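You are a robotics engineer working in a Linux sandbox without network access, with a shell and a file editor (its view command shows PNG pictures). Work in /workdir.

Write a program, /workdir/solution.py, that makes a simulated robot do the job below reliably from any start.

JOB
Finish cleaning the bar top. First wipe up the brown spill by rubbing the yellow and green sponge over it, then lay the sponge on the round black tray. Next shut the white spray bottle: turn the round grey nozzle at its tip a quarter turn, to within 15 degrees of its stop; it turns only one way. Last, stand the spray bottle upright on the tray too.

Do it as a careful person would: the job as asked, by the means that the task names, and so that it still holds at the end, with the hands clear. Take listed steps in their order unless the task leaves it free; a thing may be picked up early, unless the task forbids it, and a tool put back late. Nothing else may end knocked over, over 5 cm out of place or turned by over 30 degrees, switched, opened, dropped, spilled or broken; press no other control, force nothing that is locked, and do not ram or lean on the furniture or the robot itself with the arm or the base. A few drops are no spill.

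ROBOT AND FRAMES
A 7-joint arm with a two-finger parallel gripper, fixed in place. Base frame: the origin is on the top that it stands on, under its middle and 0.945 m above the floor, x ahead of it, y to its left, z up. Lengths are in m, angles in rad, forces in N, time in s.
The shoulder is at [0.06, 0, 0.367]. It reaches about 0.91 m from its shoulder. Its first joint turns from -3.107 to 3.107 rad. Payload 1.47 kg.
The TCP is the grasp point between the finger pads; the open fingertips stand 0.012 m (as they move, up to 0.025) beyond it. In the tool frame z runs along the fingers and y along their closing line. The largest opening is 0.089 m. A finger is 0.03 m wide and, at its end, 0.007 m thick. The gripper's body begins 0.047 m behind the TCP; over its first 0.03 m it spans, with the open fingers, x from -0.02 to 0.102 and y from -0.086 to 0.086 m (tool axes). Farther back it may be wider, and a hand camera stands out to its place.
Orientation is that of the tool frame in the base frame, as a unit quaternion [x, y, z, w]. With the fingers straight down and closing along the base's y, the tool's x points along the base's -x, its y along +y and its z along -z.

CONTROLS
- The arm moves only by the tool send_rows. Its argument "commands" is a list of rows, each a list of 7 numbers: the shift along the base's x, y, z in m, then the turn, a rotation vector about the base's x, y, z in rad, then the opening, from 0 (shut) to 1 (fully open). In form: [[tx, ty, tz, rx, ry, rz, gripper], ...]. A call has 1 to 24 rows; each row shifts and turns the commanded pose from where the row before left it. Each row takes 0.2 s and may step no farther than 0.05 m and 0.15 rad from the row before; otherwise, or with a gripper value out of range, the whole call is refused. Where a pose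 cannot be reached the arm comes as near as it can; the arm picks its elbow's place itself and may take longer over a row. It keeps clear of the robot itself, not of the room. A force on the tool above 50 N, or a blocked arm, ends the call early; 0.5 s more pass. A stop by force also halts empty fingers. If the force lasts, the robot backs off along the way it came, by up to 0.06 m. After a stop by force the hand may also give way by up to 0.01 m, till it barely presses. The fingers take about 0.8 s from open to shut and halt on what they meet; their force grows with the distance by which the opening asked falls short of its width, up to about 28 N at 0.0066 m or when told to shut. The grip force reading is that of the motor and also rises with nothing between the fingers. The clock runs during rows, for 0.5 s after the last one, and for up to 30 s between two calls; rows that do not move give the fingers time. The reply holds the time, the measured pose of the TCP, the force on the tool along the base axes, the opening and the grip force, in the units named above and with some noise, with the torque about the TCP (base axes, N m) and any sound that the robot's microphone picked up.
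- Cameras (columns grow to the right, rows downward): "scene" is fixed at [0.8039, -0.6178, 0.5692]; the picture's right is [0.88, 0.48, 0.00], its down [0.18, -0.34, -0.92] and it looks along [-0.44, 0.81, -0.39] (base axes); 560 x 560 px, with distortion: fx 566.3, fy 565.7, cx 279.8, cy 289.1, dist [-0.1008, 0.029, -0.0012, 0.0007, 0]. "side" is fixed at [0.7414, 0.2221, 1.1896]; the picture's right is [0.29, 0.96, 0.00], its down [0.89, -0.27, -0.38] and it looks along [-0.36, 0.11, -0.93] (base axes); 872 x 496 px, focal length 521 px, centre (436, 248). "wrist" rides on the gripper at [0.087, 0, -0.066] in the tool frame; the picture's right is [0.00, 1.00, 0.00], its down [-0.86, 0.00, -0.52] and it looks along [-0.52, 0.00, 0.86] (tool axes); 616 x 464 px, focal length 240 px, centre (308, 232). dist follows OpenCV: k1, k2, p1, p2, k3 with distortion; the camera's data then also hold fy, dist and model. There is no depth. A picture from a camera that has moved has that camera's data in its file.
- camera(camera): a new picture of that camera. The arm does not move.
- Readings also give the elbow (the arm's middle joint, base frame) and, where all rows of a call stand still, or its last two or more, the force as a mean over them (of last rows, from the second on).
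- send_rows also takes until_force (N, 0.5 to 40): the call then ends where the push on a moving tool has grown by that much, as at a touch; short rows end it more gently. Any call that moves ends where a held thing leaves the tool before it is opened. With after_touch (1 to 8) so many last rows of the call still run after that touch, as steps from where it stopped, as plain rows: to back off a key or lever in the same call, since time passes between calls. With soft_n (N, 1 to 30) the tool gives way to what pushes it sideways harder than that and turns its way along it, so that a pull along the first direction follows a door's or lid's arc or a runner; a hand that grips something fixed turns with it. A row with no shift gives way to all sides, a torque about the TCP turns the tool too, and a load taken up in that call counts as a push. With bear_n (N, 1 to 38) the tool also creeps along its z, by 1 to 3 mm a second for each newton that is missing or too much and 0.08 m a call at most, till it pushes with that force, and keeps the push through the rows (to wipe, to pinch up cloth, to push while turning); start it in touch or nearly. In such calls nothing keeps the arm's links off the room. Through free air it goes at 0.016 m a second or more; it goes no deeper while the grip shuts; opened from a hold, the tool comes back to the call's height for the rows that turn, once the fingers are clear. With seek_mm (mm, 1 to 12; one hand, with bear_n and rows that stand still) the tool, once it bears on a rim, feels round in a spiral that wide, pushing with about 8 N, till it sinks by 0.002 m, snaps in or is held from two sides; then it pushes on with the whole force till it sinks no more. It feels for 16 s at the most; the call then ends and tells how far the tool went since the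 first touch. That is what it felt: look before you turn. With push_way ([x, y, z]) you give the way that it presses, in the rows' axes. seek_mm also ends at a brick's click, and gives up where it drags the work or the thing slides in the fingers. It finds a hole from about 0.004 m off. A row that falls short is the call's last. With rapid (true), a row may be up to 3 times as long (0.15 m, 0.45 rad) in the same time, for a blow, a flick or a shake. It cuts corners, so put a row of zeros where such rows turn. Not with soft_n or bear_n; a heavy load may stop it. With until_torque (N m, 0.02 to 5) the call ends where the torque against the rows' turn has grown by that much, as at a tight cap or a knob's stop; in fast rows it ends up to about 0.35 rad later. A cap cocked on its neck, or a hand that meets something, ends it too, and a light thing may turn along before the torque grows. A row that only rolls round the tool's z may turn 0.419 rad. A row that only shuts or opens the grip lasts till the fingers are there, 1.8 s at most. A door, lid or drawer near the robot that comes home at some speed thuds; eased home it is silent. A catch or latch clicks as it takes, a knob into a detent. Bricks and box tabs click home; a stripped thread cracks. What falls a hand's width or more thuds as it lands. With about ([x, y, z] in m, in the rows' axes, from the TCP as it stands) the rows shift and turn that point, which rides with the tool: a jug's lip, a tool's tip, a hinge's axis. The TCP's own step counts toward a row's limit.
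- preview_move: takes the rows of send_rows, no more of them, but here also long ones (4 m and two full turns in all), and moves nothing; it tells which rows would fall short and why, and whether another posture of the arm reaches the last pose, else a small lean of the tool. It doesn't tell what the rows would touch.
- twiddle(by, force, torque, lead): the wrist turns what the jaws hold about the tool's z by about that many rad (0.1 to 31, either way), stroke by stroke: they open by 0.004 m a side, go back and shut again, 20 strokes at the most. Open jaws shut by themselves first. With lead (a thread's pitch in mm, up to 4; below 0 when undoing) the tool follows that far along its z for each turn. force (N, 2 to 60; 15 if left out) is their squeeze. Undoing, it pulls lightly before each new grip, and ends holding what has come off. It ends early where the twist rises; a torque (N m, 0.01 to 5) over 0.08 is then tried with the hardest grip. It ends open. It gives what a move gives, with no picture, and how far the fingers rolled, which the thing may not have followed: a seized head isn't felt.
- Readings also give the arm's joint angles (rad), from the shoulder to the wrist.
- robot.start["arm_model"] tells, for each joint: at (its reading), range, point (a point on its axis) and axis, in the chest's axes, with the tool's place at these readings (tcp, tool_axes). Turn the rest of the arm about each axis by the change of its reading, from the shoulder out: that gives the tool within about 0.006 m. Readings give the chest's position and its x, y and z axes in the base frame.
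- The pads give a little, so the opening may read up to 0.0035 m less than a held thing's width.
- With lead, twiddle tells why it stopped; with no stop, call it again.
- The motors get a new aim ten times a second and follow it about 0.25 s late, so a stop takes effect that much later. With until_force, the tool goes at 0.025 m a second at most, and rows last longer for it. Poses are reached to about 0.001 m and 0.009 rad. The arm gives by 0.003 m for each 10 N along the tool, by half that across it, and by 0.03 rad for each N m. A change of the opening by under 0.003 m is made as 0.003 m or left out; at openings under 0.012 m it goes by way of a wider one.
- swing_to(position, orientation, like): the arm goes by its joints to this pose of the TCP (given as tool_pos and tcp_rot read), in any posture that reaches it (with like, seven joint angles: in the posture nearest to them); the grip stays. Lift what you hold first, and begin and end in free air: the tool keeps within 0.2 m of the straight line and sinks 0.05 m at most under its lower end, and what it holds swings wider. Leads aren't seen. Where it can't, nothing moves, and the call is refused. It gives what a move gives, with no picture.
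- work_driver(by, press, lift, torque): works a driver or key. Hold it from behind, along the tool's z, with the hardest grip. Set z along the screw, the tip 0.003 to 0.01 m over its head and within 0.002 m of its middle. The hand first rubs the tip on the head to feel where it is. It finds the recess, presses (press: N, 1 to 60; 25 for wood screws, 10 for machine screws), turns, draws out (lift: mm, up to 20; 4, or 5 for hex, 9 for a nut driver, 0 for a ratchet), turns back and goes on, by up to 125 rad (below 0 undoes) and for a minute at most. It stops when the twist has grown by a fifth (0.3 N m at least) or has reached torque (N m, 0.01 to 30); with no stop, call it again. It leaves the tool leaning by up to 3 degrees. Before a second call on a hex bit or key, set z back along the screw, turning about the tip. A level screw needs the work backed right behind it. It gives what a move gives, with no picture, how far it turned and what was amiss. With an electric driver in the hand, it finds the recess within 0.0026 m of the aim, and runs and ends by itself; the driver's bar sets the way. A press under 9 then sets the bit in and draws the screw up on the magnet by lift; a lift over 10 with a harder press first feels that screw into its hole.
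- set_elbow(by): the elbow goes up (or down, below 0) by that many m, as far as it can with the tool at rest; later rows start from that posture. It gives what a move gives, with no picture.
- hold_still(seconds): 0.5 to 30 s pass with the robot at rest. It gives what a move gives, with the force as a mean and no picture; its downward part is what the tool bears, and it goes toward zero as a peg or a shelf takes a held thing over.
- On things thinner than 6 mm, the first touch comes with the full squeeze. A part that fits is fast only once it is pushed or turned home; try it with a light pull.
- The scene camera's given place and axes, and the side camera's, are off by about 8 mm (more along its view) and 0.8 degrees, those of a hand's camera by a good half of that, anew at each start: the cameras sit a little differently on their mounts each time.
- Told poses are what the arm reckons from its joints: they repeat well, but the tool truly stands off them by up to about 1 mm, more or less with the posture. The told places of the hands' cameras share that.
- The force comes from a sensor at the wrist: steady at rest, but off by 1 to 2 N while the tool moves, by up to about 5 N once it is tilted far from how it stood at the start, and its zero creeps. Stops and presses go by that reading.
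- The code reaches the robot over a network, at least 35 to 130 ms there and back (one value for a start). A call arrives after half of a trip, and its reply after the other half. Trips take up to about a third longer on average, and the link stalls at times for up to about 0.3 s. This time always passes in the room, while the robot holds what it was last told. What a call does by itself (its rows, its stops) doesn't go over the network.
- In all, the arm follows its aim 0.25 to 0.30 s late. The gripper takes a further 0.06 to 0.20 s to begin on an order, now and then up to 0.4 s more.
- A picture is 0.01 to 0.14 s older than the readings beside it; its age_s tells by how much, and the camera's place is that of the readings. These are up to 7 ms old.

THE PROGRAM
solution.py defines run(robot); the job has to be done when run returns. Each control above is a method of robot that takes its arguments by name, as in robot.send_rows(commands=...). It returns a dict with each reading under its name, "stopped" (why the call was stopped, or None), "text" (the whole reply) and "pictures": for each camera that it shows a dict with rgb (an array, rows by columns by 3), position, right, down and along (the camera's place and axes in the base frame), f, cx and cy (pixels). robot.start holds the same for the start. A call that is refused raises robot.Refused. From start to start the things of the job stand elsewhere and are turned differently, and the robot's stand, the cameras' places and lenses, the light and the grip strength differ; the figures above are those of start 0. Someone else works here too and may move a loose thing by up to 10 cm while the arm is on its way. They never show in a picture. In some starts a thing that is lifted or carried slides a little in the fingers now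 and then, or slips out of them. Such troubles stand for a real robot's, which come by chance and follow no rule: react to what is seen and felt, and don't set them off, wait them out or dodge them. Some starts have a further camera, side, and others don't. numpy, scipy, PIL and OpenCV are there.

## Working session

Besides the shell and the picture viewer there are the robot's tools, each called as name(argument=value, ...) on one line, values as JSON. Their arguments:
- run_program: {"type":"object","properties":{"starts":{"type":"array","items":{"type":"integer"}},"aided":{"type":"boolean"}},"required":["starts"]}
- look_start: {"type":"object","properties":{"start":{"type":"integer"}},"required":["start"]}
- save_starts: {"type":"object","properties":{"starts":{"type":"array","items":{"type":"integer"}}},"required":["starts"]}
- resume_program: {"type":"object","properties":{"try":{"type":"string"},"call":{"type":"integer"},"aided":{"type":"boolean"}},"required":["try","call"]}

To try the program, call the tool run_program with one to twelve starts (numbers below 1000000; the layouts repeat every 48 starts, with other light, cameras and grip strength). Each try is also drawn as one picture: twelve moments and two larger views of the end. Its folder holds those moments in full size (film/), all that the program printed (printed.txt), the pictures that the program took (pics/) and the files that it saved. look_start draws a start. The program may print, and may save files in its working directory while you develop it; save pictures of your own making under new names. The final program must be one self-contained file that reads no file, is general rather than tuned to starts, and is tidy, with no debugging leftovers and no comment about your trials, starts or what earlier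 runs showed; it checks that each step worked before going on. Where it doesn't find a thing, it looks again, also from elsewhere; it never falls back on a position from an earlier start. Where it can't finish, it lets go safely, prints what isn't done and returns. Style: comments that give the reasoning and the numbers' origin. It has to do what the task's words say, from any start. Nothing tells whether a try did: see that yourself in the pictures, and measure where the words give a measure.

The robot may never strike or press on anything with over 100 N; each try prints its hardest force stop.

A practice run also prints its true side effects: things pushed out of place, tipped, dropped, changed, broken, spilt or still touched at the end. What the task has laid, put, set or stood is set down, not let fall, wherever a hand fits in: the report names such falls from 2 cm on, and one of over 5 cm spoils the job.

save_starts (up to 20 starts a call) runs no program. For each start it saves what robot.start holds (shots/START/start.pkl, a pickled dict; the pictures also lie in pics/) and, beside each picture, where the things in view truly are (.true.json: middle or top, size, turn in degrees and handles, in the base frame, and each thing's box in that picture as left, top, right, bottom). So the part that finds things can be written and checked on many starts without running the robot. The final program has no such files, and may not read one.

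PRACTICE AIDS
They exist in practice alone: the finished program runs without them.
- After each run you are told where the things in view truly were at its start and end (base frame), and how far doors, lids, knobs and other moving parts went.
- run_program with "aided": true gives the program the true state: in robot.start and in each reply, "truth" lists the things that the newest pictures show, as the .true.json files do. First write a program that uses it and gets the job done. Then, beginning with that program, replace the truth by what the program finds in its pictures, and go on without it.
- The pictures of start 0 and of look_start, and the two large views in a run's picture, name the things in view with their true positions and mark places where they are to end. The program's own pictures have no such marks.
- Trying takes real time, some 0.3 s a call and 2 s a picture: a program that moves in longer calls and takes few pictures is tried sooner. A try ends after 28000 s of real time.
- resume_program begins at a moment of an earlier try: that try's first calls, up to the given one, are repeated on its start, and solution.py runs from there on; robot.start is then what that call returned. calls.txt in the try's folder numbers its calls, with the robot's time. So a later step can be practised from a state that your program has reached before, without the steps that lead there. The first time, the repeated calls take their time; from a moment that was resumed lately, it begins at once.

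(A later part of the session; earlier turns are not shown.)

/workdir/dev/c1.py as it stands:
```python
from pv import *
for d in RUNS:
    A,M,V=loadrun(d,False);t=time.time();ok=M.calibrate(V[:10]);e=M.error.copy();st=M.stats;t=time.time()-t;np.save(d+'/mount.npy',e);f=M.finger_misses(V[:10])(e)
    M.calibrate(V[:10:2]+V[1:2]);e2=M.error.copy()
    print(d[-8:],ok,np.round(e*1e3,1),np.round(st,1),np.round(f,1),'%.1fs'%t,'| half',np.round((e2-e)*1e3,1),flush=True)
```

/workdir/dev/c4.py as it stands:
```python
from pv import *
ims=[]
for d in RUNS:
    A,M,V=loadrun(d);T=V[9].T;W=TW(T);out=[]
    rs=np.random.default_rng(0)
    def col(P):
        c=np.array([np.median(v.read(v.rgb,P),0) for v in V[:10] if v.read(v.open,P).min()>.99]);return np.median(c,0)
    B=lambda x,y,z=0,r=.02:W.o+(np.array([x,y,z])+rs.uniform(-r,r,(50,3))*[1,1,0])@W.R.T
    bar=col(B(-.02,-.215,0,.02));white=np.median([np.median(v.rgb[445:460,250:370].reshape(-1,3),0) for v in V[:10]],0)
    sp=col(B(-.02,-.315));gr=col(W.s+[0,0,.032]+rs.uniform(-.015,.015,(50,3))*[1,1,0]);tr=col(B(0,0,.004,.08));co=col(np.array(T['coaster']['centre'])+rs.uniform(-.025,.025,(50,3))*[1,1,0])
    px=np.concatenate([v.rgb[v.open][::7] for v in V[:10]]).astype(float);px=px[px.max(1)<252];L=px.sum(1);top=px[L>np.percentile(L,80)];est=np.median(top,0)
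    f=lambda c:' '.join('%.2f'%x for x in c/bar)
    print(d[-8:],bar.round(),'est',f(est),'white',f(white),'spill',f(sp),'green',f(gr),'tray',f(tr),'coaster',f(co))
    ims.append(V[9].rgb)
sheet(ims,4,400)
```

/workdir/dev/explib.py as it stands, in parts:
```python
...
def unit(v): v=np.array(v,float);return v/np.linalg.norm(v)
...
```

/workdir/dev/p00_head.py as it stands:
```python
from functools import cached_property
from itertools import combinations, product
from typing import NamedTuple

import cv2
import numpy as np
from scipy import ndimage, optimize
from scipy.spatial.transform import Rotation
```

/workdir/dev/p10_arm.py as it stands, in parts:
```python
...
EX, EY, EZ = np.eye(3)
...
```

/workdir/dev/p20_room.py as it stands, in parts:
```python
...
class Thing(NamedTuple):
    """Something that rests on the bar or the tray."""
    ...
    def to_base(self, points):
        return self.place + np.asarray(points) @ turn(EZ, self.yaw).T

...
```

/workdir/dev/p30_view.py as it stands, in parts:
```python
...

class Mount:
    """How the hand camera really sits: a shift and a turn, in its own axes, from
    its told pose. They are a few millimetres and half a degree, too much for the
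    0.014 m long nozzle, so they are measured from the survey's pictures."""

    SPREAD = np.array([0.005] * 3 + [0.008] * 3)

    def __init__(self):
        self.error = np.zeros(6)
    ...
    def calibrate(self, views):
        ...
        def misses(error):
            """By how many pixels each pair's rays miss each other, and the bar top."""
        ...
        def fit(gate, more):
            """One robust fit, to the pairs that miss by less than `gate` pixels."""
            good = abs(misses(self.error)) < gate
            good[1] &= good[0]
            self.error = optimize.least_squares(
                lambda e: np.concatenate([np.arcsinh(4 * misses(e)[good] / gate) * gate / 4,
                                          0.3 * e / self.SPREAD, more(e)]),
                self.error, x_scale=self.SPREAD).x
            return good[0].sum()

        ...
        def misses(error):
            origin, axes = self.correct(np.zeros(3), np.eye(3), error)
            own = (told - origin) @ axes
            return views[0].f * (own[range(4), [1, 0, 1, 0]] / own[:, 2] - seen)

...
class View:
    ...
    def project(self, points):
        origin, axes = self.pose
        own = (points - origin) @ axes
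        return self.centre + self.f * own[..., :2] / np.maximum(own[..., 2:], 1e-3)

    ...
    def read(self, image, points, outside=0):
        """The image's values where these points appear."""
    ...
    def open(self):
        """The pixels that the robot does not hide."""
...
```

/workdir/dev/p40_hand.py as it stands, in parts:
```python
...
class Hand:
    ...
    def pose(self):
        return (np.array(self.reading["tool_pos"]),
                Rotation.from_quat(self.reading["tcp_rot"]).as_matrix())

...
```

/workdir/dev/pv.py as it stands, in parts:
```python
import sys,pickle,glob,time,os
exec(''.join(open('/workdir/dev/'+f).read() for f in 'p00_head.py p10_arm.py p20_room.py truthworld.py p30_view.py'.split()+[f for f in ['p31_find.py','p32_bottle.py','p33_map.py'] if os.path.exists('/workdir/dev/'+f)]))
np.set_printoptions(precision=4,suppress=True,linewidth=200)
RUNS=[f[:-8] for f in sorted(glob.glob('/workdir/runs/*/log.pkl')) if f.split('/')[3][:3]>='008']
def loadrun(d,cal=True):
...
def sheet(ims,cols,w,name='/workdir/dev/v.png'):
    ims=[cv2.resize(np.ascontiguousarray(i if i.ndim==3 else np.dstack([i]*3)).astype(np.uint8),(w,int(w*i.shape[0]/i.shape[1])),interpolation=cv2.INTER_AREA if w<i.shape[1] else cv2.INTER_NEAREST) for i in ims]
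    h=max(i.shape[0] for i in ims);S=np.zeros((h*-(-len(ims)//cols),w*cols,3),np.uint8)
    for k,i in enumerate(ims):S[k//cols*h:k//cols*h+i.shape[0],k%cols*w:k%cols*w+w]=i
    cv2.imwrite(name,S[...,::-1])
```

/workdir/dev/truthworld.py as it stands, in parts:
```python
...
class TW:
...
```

View /workdir/dev/v.png

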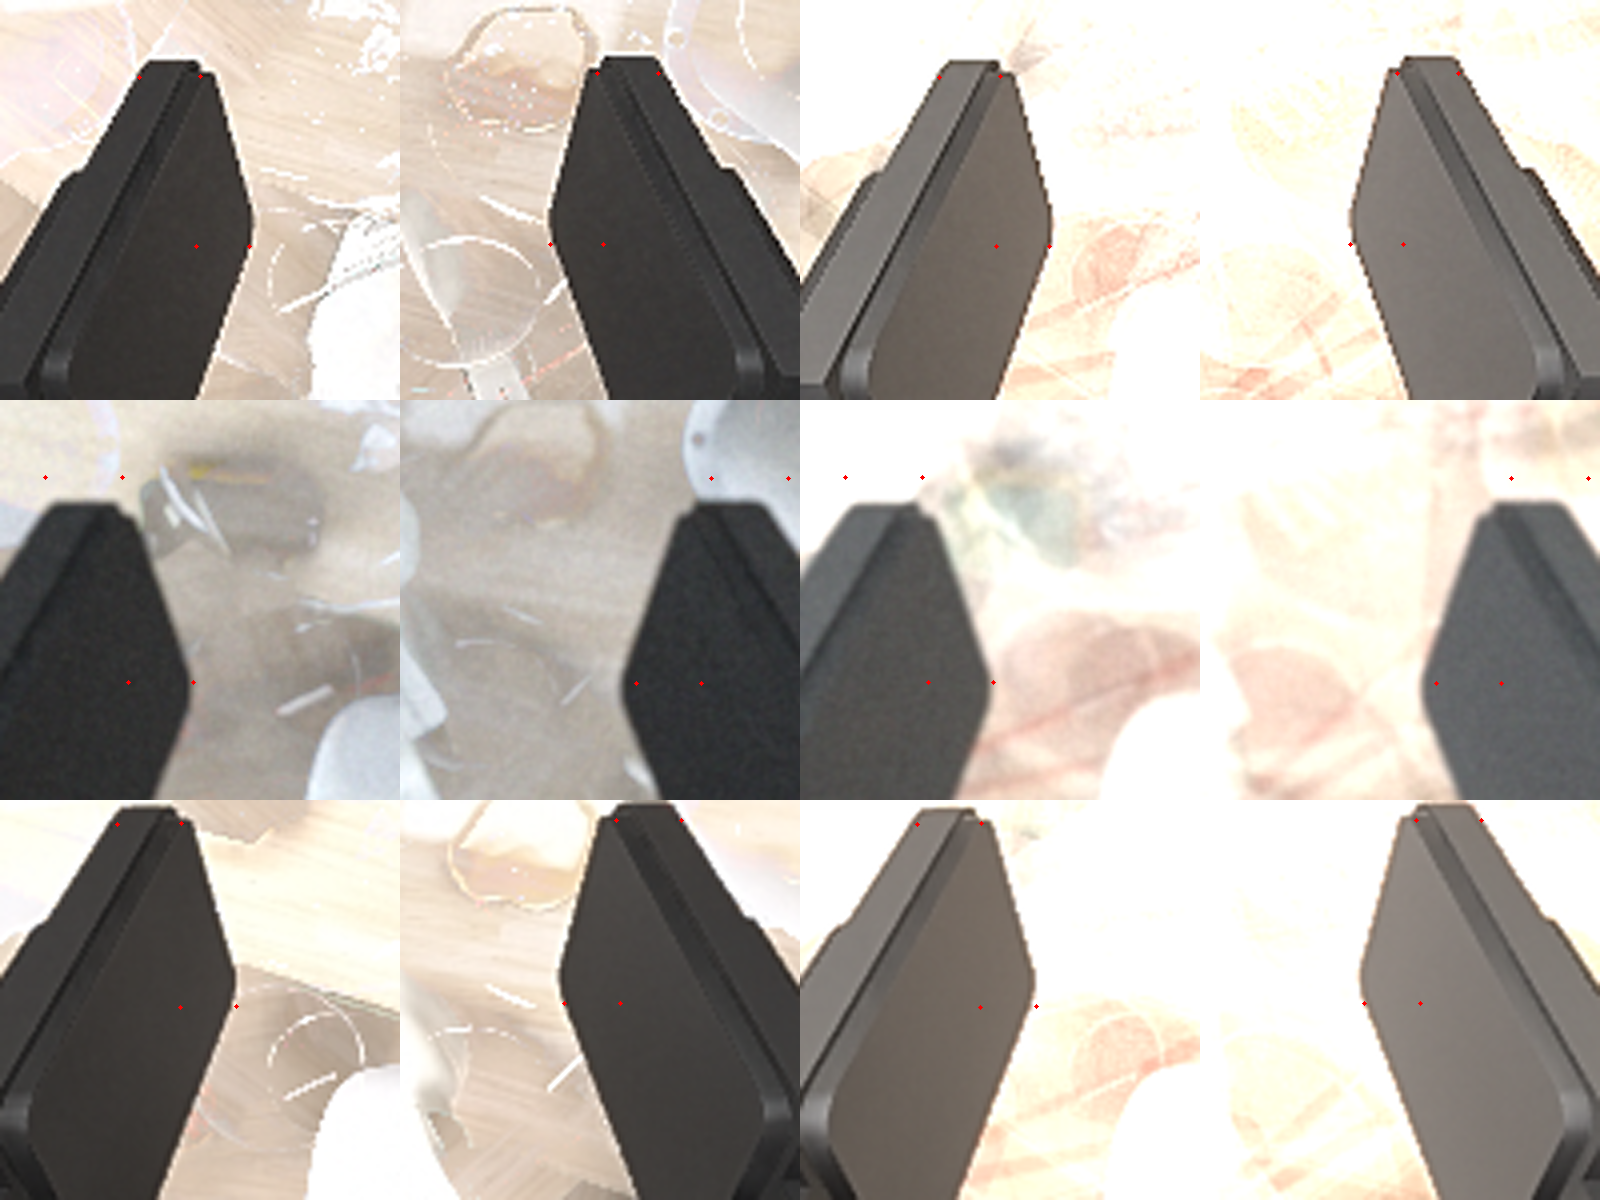

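```bash
cd /workdir/dev; export OMP_NUM_THREADS=1; python3 - <<'E'
s=open('p30_view.py').read()
s=s.replace("np.arcsinh(4 * misses(e)[good] / gate) * gate / 4,","tamed(misses(e)[good], gate / 5),")
s=s.replace('''class Mount:''','''def tamed(misses, scale):
    """Residuals whose squares grow only logarithmically, so that outliers count little."""
    return np.sign(misses) * scale * np.sqrt(np.log1p((misses / scale) ** 2))


class Mount:''',1)
open('p30_view.py','w').write(s)
E
python3 c1.py; sed -i "s/col(np.array(T\['coaster'\]\['centre'\])+rs.uniform(-.025,.025,(50,3))\*\[1,1,0\])/col(B(.235,-.095,.005,.025))/" c4.py; python3 c4.py
```

```text
8_start0 True [-0.8  4.   6.9 -0.9 -0.8 -2. ] [ 5.8 -0.2  6.3 -1. ] [-0.2 -0.   0.2  0.1] 3.4s | half [ 0.1  0.1 -0.1 -0.3 -0.2  0.1]
8_start1 True [-0.9 -3.9  2.5 -2.  -1.7 -3.3] [-5.1  0.7 -5.3  1.2] [ 0.   0.  -0.1  0. ] 7.9s | half [-0.1  0.1 -0.2  1.  -0.1 -0. ]
8_start2 True [ 1.4 -3.7 12.7 -5.2 10.9  5.9] [-0.6  3.1 -0.2  4.5] [-0.   0.1  0.   0.1] 3.0s | half [-0.1 -0.1 -0.2  0.3  0.8 -0.3]
8_start3 True [-0.1 -4.2  3.3  0.1 -5.9 10.4] [-2.7 -2.2 -3.3 -0.8] [ 0.2 -0.  -0.3  0.1] 5.5s | half [ 0.2 -0.1 -0.3  0.3 -0.1 -0.2]
_start52 True [ 1.4 -1.  -5.   4.8  5.3 -2.3] [-0.8  0.1 -1.   0.4] [-0.1 -0.1 -0.2  0.1] 4.4s | half [ 0.  -0.  -0.1 -0.2  0.   0.1]
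_start53 True [-0.1 -4.2 -1.2  8.6  2.8  6.7] [-6.5 -0.9 -6.7  0.2] [ 0.2 -0.  -0.1  0.1] 4.4s | half [ 1.6 -1.2 -4.8 -1.6 -0.3 -0.8]
_start54 True [ 2.3 -2.5 -2.   0.6  3.4  6.7] [-2.6  1.  -2.5 -0.1] [-0.  -0.  -0.1  0. ] 2.6s | half [-0.5  0.1 -0.3  1.4  3.7 -0.7]
_start55 True [-2.3 -6.2  5.3  3.3  4.1 -1.6] [-5.7 -3.3 -5.4 -2.6] [-0.  -0.1  0.  -0.3] 2.6s | half [ 0.5  0.3 -0.2  3.3 -2.9  0.4]
_start56 True [ 0.  -4.5 -5.6  7.   0.9  4.5] [-1.4 -0.4 -1.3 -0.6] [-0.   0.   0.  -0.1] 1.6s | half [ 0.   0.4 -0.3  3.   0.5  0.3]
_start57 True [ 0.5 -3.8  3.7 -0.4 -6.7 -0.2] [-0.9  0.2 -1.5 -0.2] [ 0.2  0.  -0.2 -0.1] 1.9s | half [ 0.  -0.1 -0.1  0.1 -0.   0.5]
_start61 True [-0.5 -0.9  2.4 -0.3 -7.  -6.6] [ 5.  -1.1  5.4 -1.4] [-0.1 -0.2  0.3 -0.1] 2.1s | half [0.1 0.1 0.1 0.  0.1 0.2]
_start64 True [ 3.2 -2.8  5.8 -2.7 -2.3  9.4] [ 0.1 -0.7  0.3 -0.4] [-0.1 -0.   0.1  0. ] 1.6s | half [-0.   0.   0.   0.   0.4  0.2]
_start67 True [-1.8 -5.9  3.9 -2.9 -7.  -2.5] [-2.6 -1.6 -2.4  0.1] [-0.1 -0.1 -0.   0.1] 1.5s | half [ 0.5  0.4 -0.3  4.5 -2.4  1.1]
_start70 True [-0.6 -4.9 15.8 -1.9 -1.8  0.6] [-8.2 -0.5 -8.5  1.1] [-0.3  0.3 -0.   0.1] 2.0s | half [ 0.1 -0.1  0.   0.1 -0.4  0.8]
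_start83 True [ 1.3 -0.6  9.  -3.1 -5.8  1.3] [-0.5 -0.9 -0.6 -0.9] [ 0.  -0.1 -0.  -0. ] 1.5s | half [-0.1  0.1 -0.1 -0.1  0.   0.5]
_start86 True [ 0.5  2.  -0.4  0.1  0.4  5.5] [1.8 0.1 1.7 0.9] [ 0.1 -0.1 -0.   0.2] 1.8s | half [ 0.1  0.  -0.2 -0.8  0.  -0.1]
8_start0 [203. 195. 179.] est 0.99 0.97 0.97 white 0.96 1.01 1.06 spill 0.78 0.64 0.50 green 0.34 0.56 0.43 tray 0.39 0.41 0.42 coaster 0.89 0.75 0.57
8_start1 [218. 205. 186.] est 0.97 0.97 0.96 white 0.77 0.78 0.78 spill 0.81 0.67 0.52 green 0.35 0.57 0.45 tray 0.39 0.40 0.42 coaster 0.90 0.75 0.58
8_start2 [187. 192. 189.] est 0.98 0.98 0.97 white 0.41 0.38 0.36 spill 0.79 0.66 0.51 green 0.32 0.52 0.42 tray 0.39 0.41 0.43 coaster 0.86 0.73 0.56
8_start3 [197. 204. 208.] est 1.00 1.00 0.99 white 0.76 0.79 0.80 spill 0.80 0.67 0.52 green 0.31 0.57 0.43 tray 0.39 0.42 0.44 coaster 0.92 0.79 0.61
_start52 [254. 233. 212.] est 0.92 0.87 0.85 white 0.93 0.93 0.96 spill 0.83 0.66 0.51 green 0.30 0.51 0.37 tray 0.41 0.41 0.43 coaster 0.95 0.78 0.60
_start53 [228. 215. 189.] est 1.00 0.98 0.97 white 0.78 0.79 0.82 spill 0.85 0.70 0.54 green 0.30 0.52 0.38 tray 0.44 0.45 0.47 coaster 1.00 0.83 0.63
_start54 [224. 206. 184.] est 0.98 0.97 0.96 white 0.94 0.98 1.03 spill 0.81 0.67 0.51 green 0.32 0.55 0.41 tray 0.40 0.41 0.42 coaster 0.89 0.75 0.56
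_start55 [218. 210. 199.] est 1.00 0.99 0.98 white 0.60 0.62 0.60 spill 0.80 0.66 0.51 green 0.25 0.47 0.34 tray 0.41 0.43 0.44 coaster 0.94 0.79 0.61
_start56 [229. 214. 200.] est 0.97 0.96 0.95 white 0.94 0.99 1.04 spill 0.81 0.67 0.52 green 0.34 0.56 0.43 tray 0.40 0.41 0.43 coaster 0.91 0.77 0.59
_start57 [239. 217. 193.] est 0.97 0.96 0.95 white 0.69 0.70 0.70 spill 0.84 0.70 0.54 green 0.23 0.40 0.30 tray 0.39 0.41 0.42 coaster 0.93 0.78 0.60
_start61 [225. 224. 208.] est 0.99 0.97 0.96 white 1.00 1.05 1.13 spill 0.86 0.70 0.54 green 0.35 0.56 0.44 tray 0.40 0.41 0.43 coaster 0.93 0.77 0.59
_start64 [228. 214. 190.] est 0.97 0.98 0.95 white 0.70 0.70 0.69 spill 0.85 0.70 0.54 green 0.37 0.57 0.44 tray 0.41 0.43 0.43 coaster 0.91 0.76 0.56
_start67 [206. 195. 186.] est 1.00 0.99 0.98 white 0.46 0.43 0.39 spill 0.78 0.66 0.51 green 0.30 0.51 0.39 tray 0.38 0.40 0.42 coaster 0.88 0.74 0.56
_start70 [204. 199. 194.] est 0.98 0.98 0.96 white 0.42 0.43 0.41 spill 0.79 0.66 0.51 green 0.32 0.53 0.41 tray 0.39 0.41 0.43 coaster 0.88 0.75 0.57
_start83 [253. 211. 179.] est 0.87 0.85 0.83 white 0.62 0.60 0.58 spill 0.84 0.69 0.53 green 0.34 0.59 0.43 tray 0.43 0.44 0.46 coaster 0.90 0.75 0.57
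_start86 [245. 232. 215.] est 0.94 0.92 0.90 white 0.93 0.97 1.04 spill 0.82 0.67 0.52 green 0.34 0.56 0.43 tray 0.40 0.41 0.43 coaster 0.91 0.76 0.57
```

View /workdir/dev/v.png

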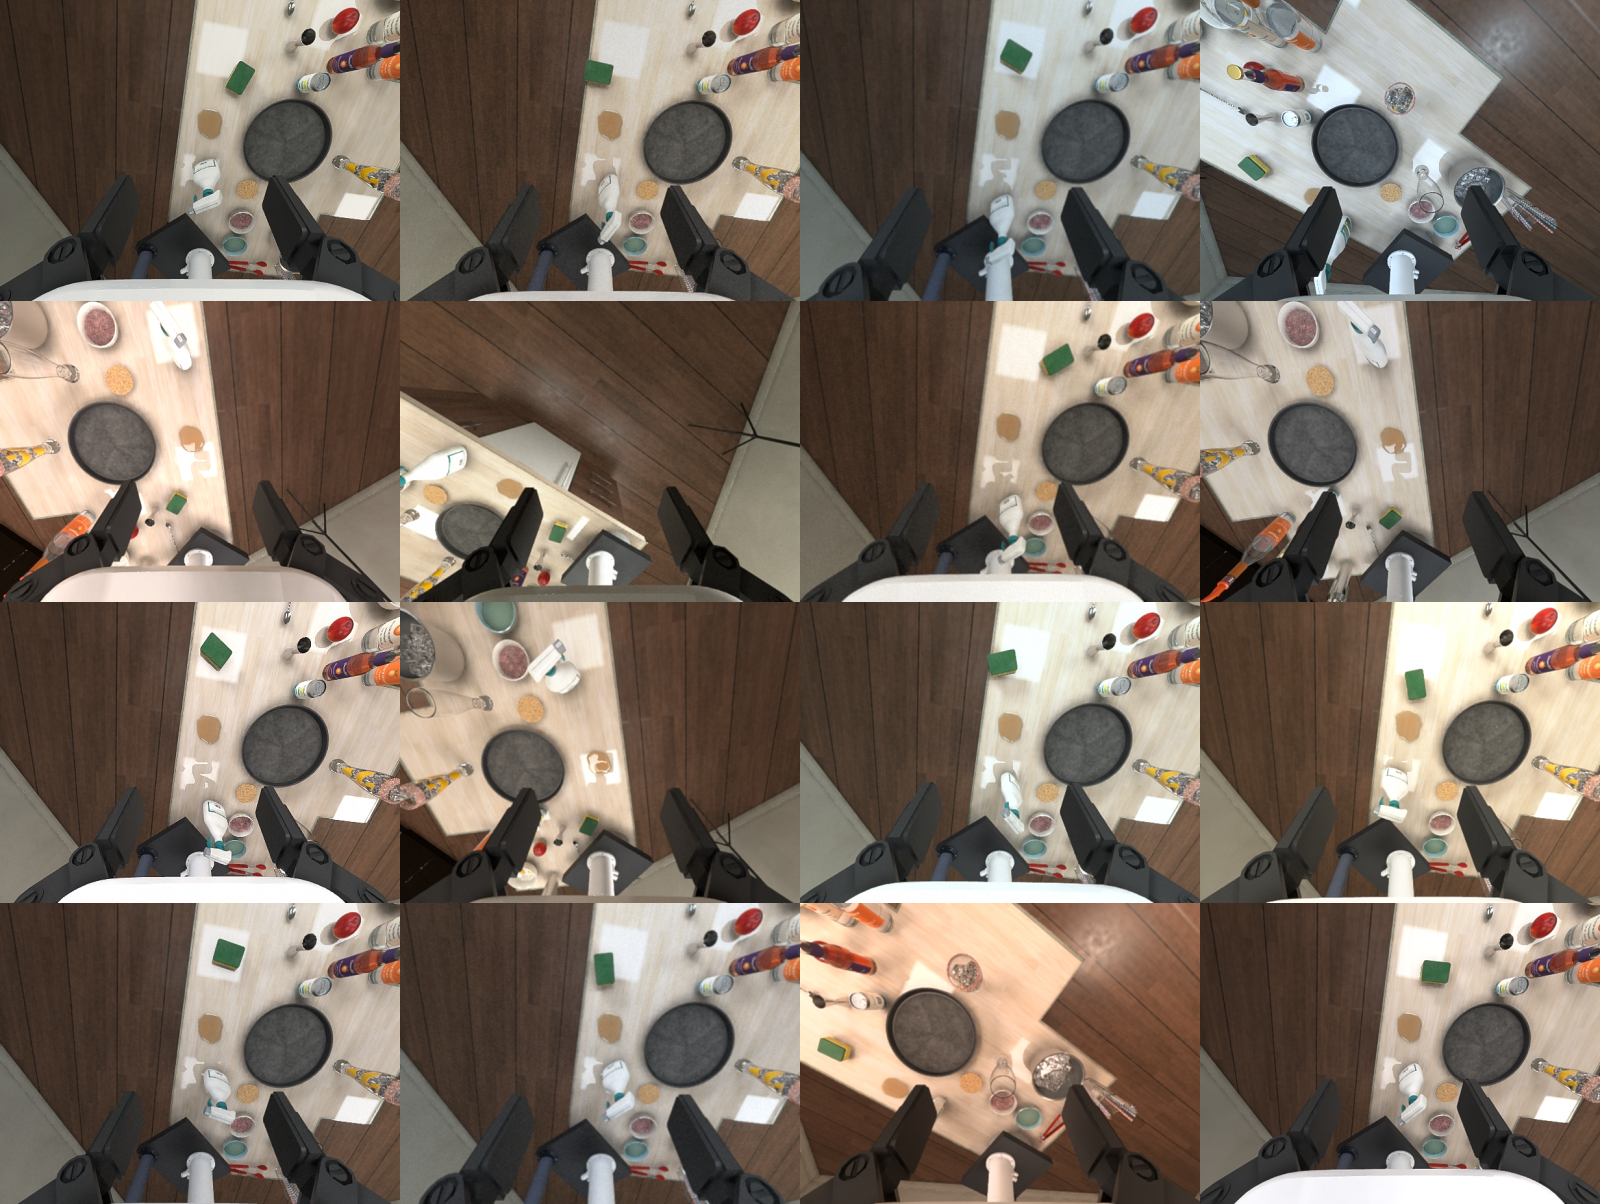

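```bash
cd /workdir/dev; export OMP_NUM_THREADS=1; cat > c5.py <<'E'
from pv import *
ims=[]
for s in (2,53,70,83):
    A,M,V=loadrun(s)
    for v in [v for v in V if 'bottle' in v.who and 'see_tray' not in v.who][:6]:
        W=TW(v.T);u=np.round(v.project(Thing(W.b,W.by).to_base([-.02,0,.24]))).astype(int);I=np.pad(v.rgb,((130,130),(130,130),(0,0)));ims.append(I[u[1]:u[1]+260,u[0]:u[0]+260])
sheet(ims,6,260)
E
python3 c5.py
```

```text
(no output)
```

View /workdir/dev/v.png

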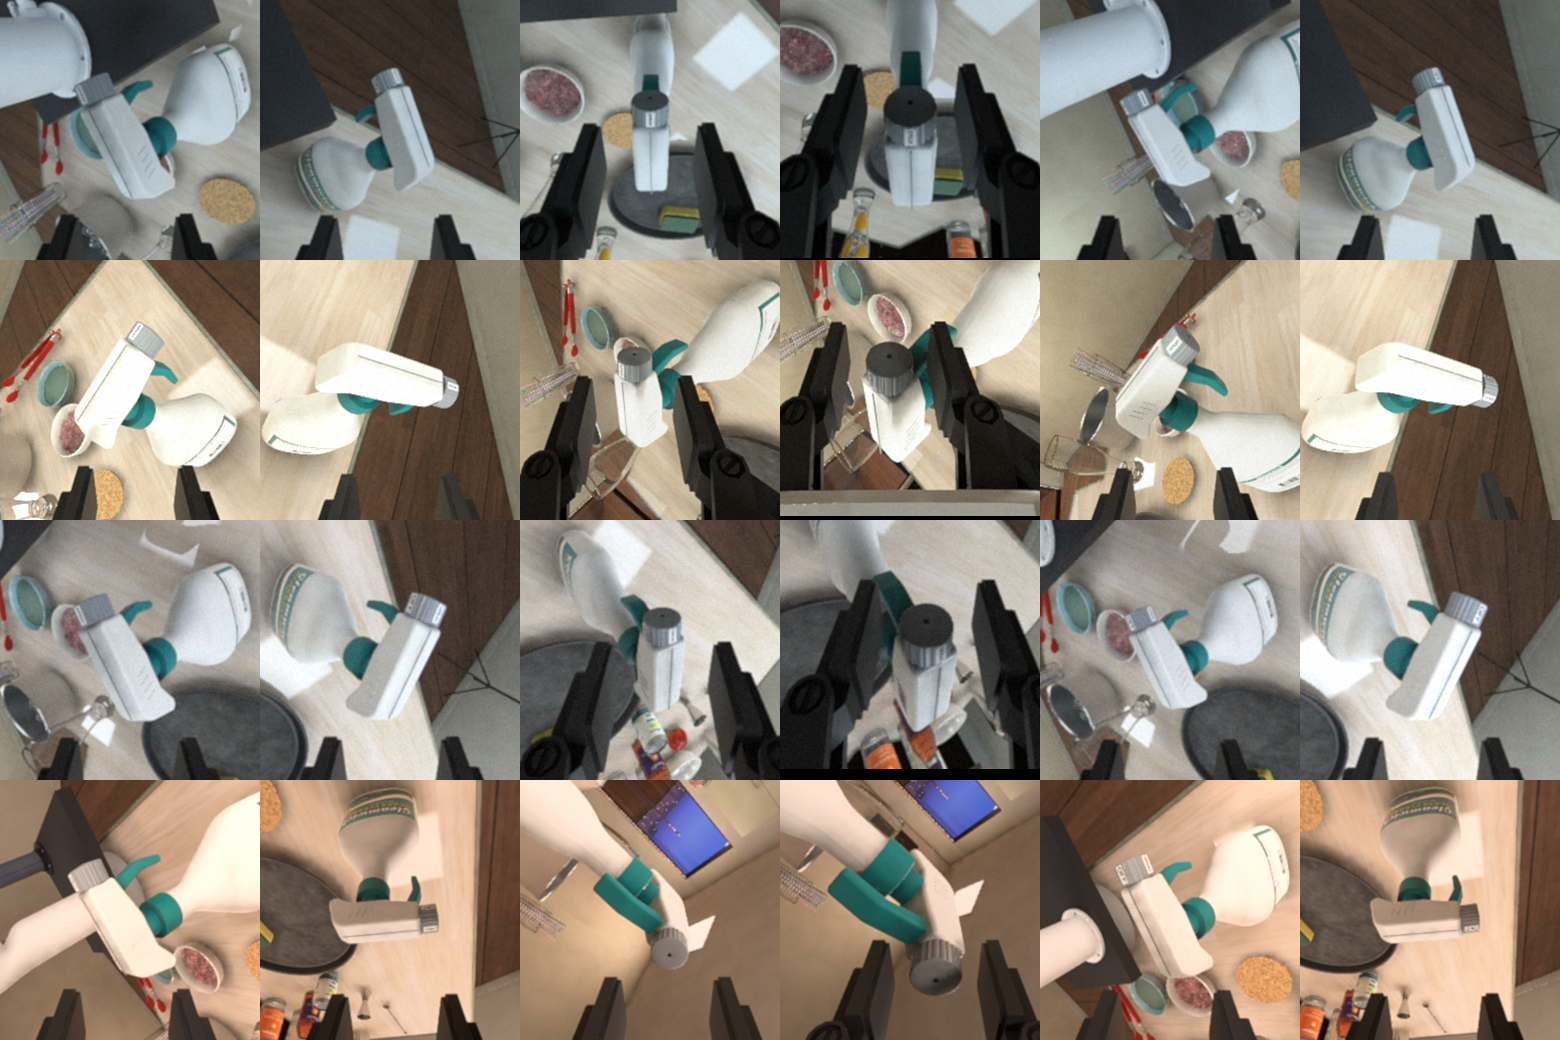

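```bash
cd /workdir/dev; export OMP_NUM_THREADS=1; cat > c6.py <<'E'
from pv import *
# chroma scatter of the things, relative to the bar top
S=np.full((800,1500,3),255,np.uint8)
def put(c,colr):
    a=np.log((c[:,1]+.02)/(c[:,0]+.02));b=np.log((c[:,2]+.02)/(c[:,1]+.02));L=c[:,1]
    for x,y,l in zip(a,b,L):
        cv2.circle(S,(int(250+x*300),int(300-y*400)),1,colr,-1);cv2.circle(S,(int(1000+l*350),int(300-y*400)),1,colr,-1)
rs=np.random.default_rng(0)
for d in RUNS:
    A,M,V=loadrun(d)
    px=np.concatenate([v.rgb[v.open][::7] for v in V[:10]]).astype(float);px=px[px.max(1)<252];L=px.sum(1);est=np.median(px[L>np.percentile(L,80)],0)
    ex=[]
    for v in V:
        W=TW(v.T);b=Thing(W.b,W.by);sp=Thing(W.s,W.sy);o=v.pose[0]
        def g(P,colr):
            P=P[v.read(v.open,P)>.99]
            if len(P):put(v.read(v.rgb,P)/est,colr)
        B=lambda x,y,z=0,r=.02,n=6:W.o+(np.array([x,y,z])+rs.uniform(-r,r,(n,3))*[1,1,0])@W.R.T
        if 'sweep' in v.who:
            g(B(-.02,-.215),(0,0,0));g(B(-.02,-.315),(160,90,20));g(B(0,0,.004,.08),(120,120,120));g(B(.555,-.085,.02,.02,3),(255,0,255));g(B(0,-.9,-.945,.3),(255,0,0))
            P=B(-.1,.25,0,.03,30)
            if v.read(v.open,P).min()>.99:ex.append(np.median(v.read(v.rgb,P)[:,1])/est[1])
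        if 'sweep' in v.who or 'take_sp' in v.who:
            g(sp.to_base(np.array([0,0,.032])+rs.uniform(-.015,.015,(6,3))*[1,1,0]),(0,170,0))
            for n,h in ((EX,.045),(-EX,.045),(EY,.03),(-EY,.03)):
                p=sp.to_base(n*h+.012*EZ)
                if unit(o-p)@(sp.to_base(n)-sp.place)>.35:g(p+rs.uniform(-.002,.002,(5,3)),(220,200,0))
        if 'study' in v.who or 'stand' in v.who and 'tray' not in v.who and v is not V[-1]:
            g(b.place+.21*EZ+.0165*unit((o-b.place)*[1,1,0])+rs.uniform(-.002,.002,(12,3)),(0,170,200));g(b.to_base([0,0,.269])+rs.uniform(-.004,.004,(6,3))*[1,1,0],(0,0,255))
    print(d[-8:],np.round(ex,2))
for x in np.arange(-.5,2.1,.25):cv2.putText(S,'%.2f'%x,(int(250+x*300)-15,790),0,.4,(0,0,0));cv2.line(S,(int(250+x*300),770),(int(250+x*300),778),(0,0,0))
for x in np.arange(0,1.3,.2):cv2.putText(S,'%.1f'%x,(int(1000+x*350)-10,790),0,.4,(0,0,0))
for y in np.arange(-1,.7,.1):cv2.putText(S,'%.1f'%y,(5,int(300-y*400)+4),0,.4,(0,0,0))
sheet([S[100:]],1,1500)
E
python3 c6.py
```

```text
8_start0 [1.06 0.69 0.62 1.02 1.01 0.94]
8_start1 [1.08 0.73 0.66 0.97 1.02 0.99]
8_start2 [1.   0.63 0.58 0.88 1.13 0.94]
8_start3 [1.03 0.96 0.97 1.1  0.98]
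_start52 [1.04 1.03 1.12 1.03 1.05 1.19 1.12]
_start53 [1.07 0.99 1.05 0.94 0.97 1.07]
_start54 [0.97 0.69 0.78 1.01 1.03 0.93]
_start55 [0.9  0.98 1.1  0.96 1.04 1.06 0.93]
_start56 [0.68 0.71 1.09 1.01 0.97]
_start57 [1.06 1.01 0.96 0.88 1.22 0.93 1.06 1.04 0.97]
_start61 [1.03 0.56 0.68 0.92 1.12 0.96]
_start64 [0.94 0.92 0.78 1.05 0.95 1.09]
_start67 [0.6  0.72 1.02 1.08 0.98]
_start70 [1.01 0.83 0.7  0.9  1.05 0.95]
_start83 [1.07 1.24 1.05 1.18]
_start86 [0.7  0.79 1.02 1.15 0.89]
```

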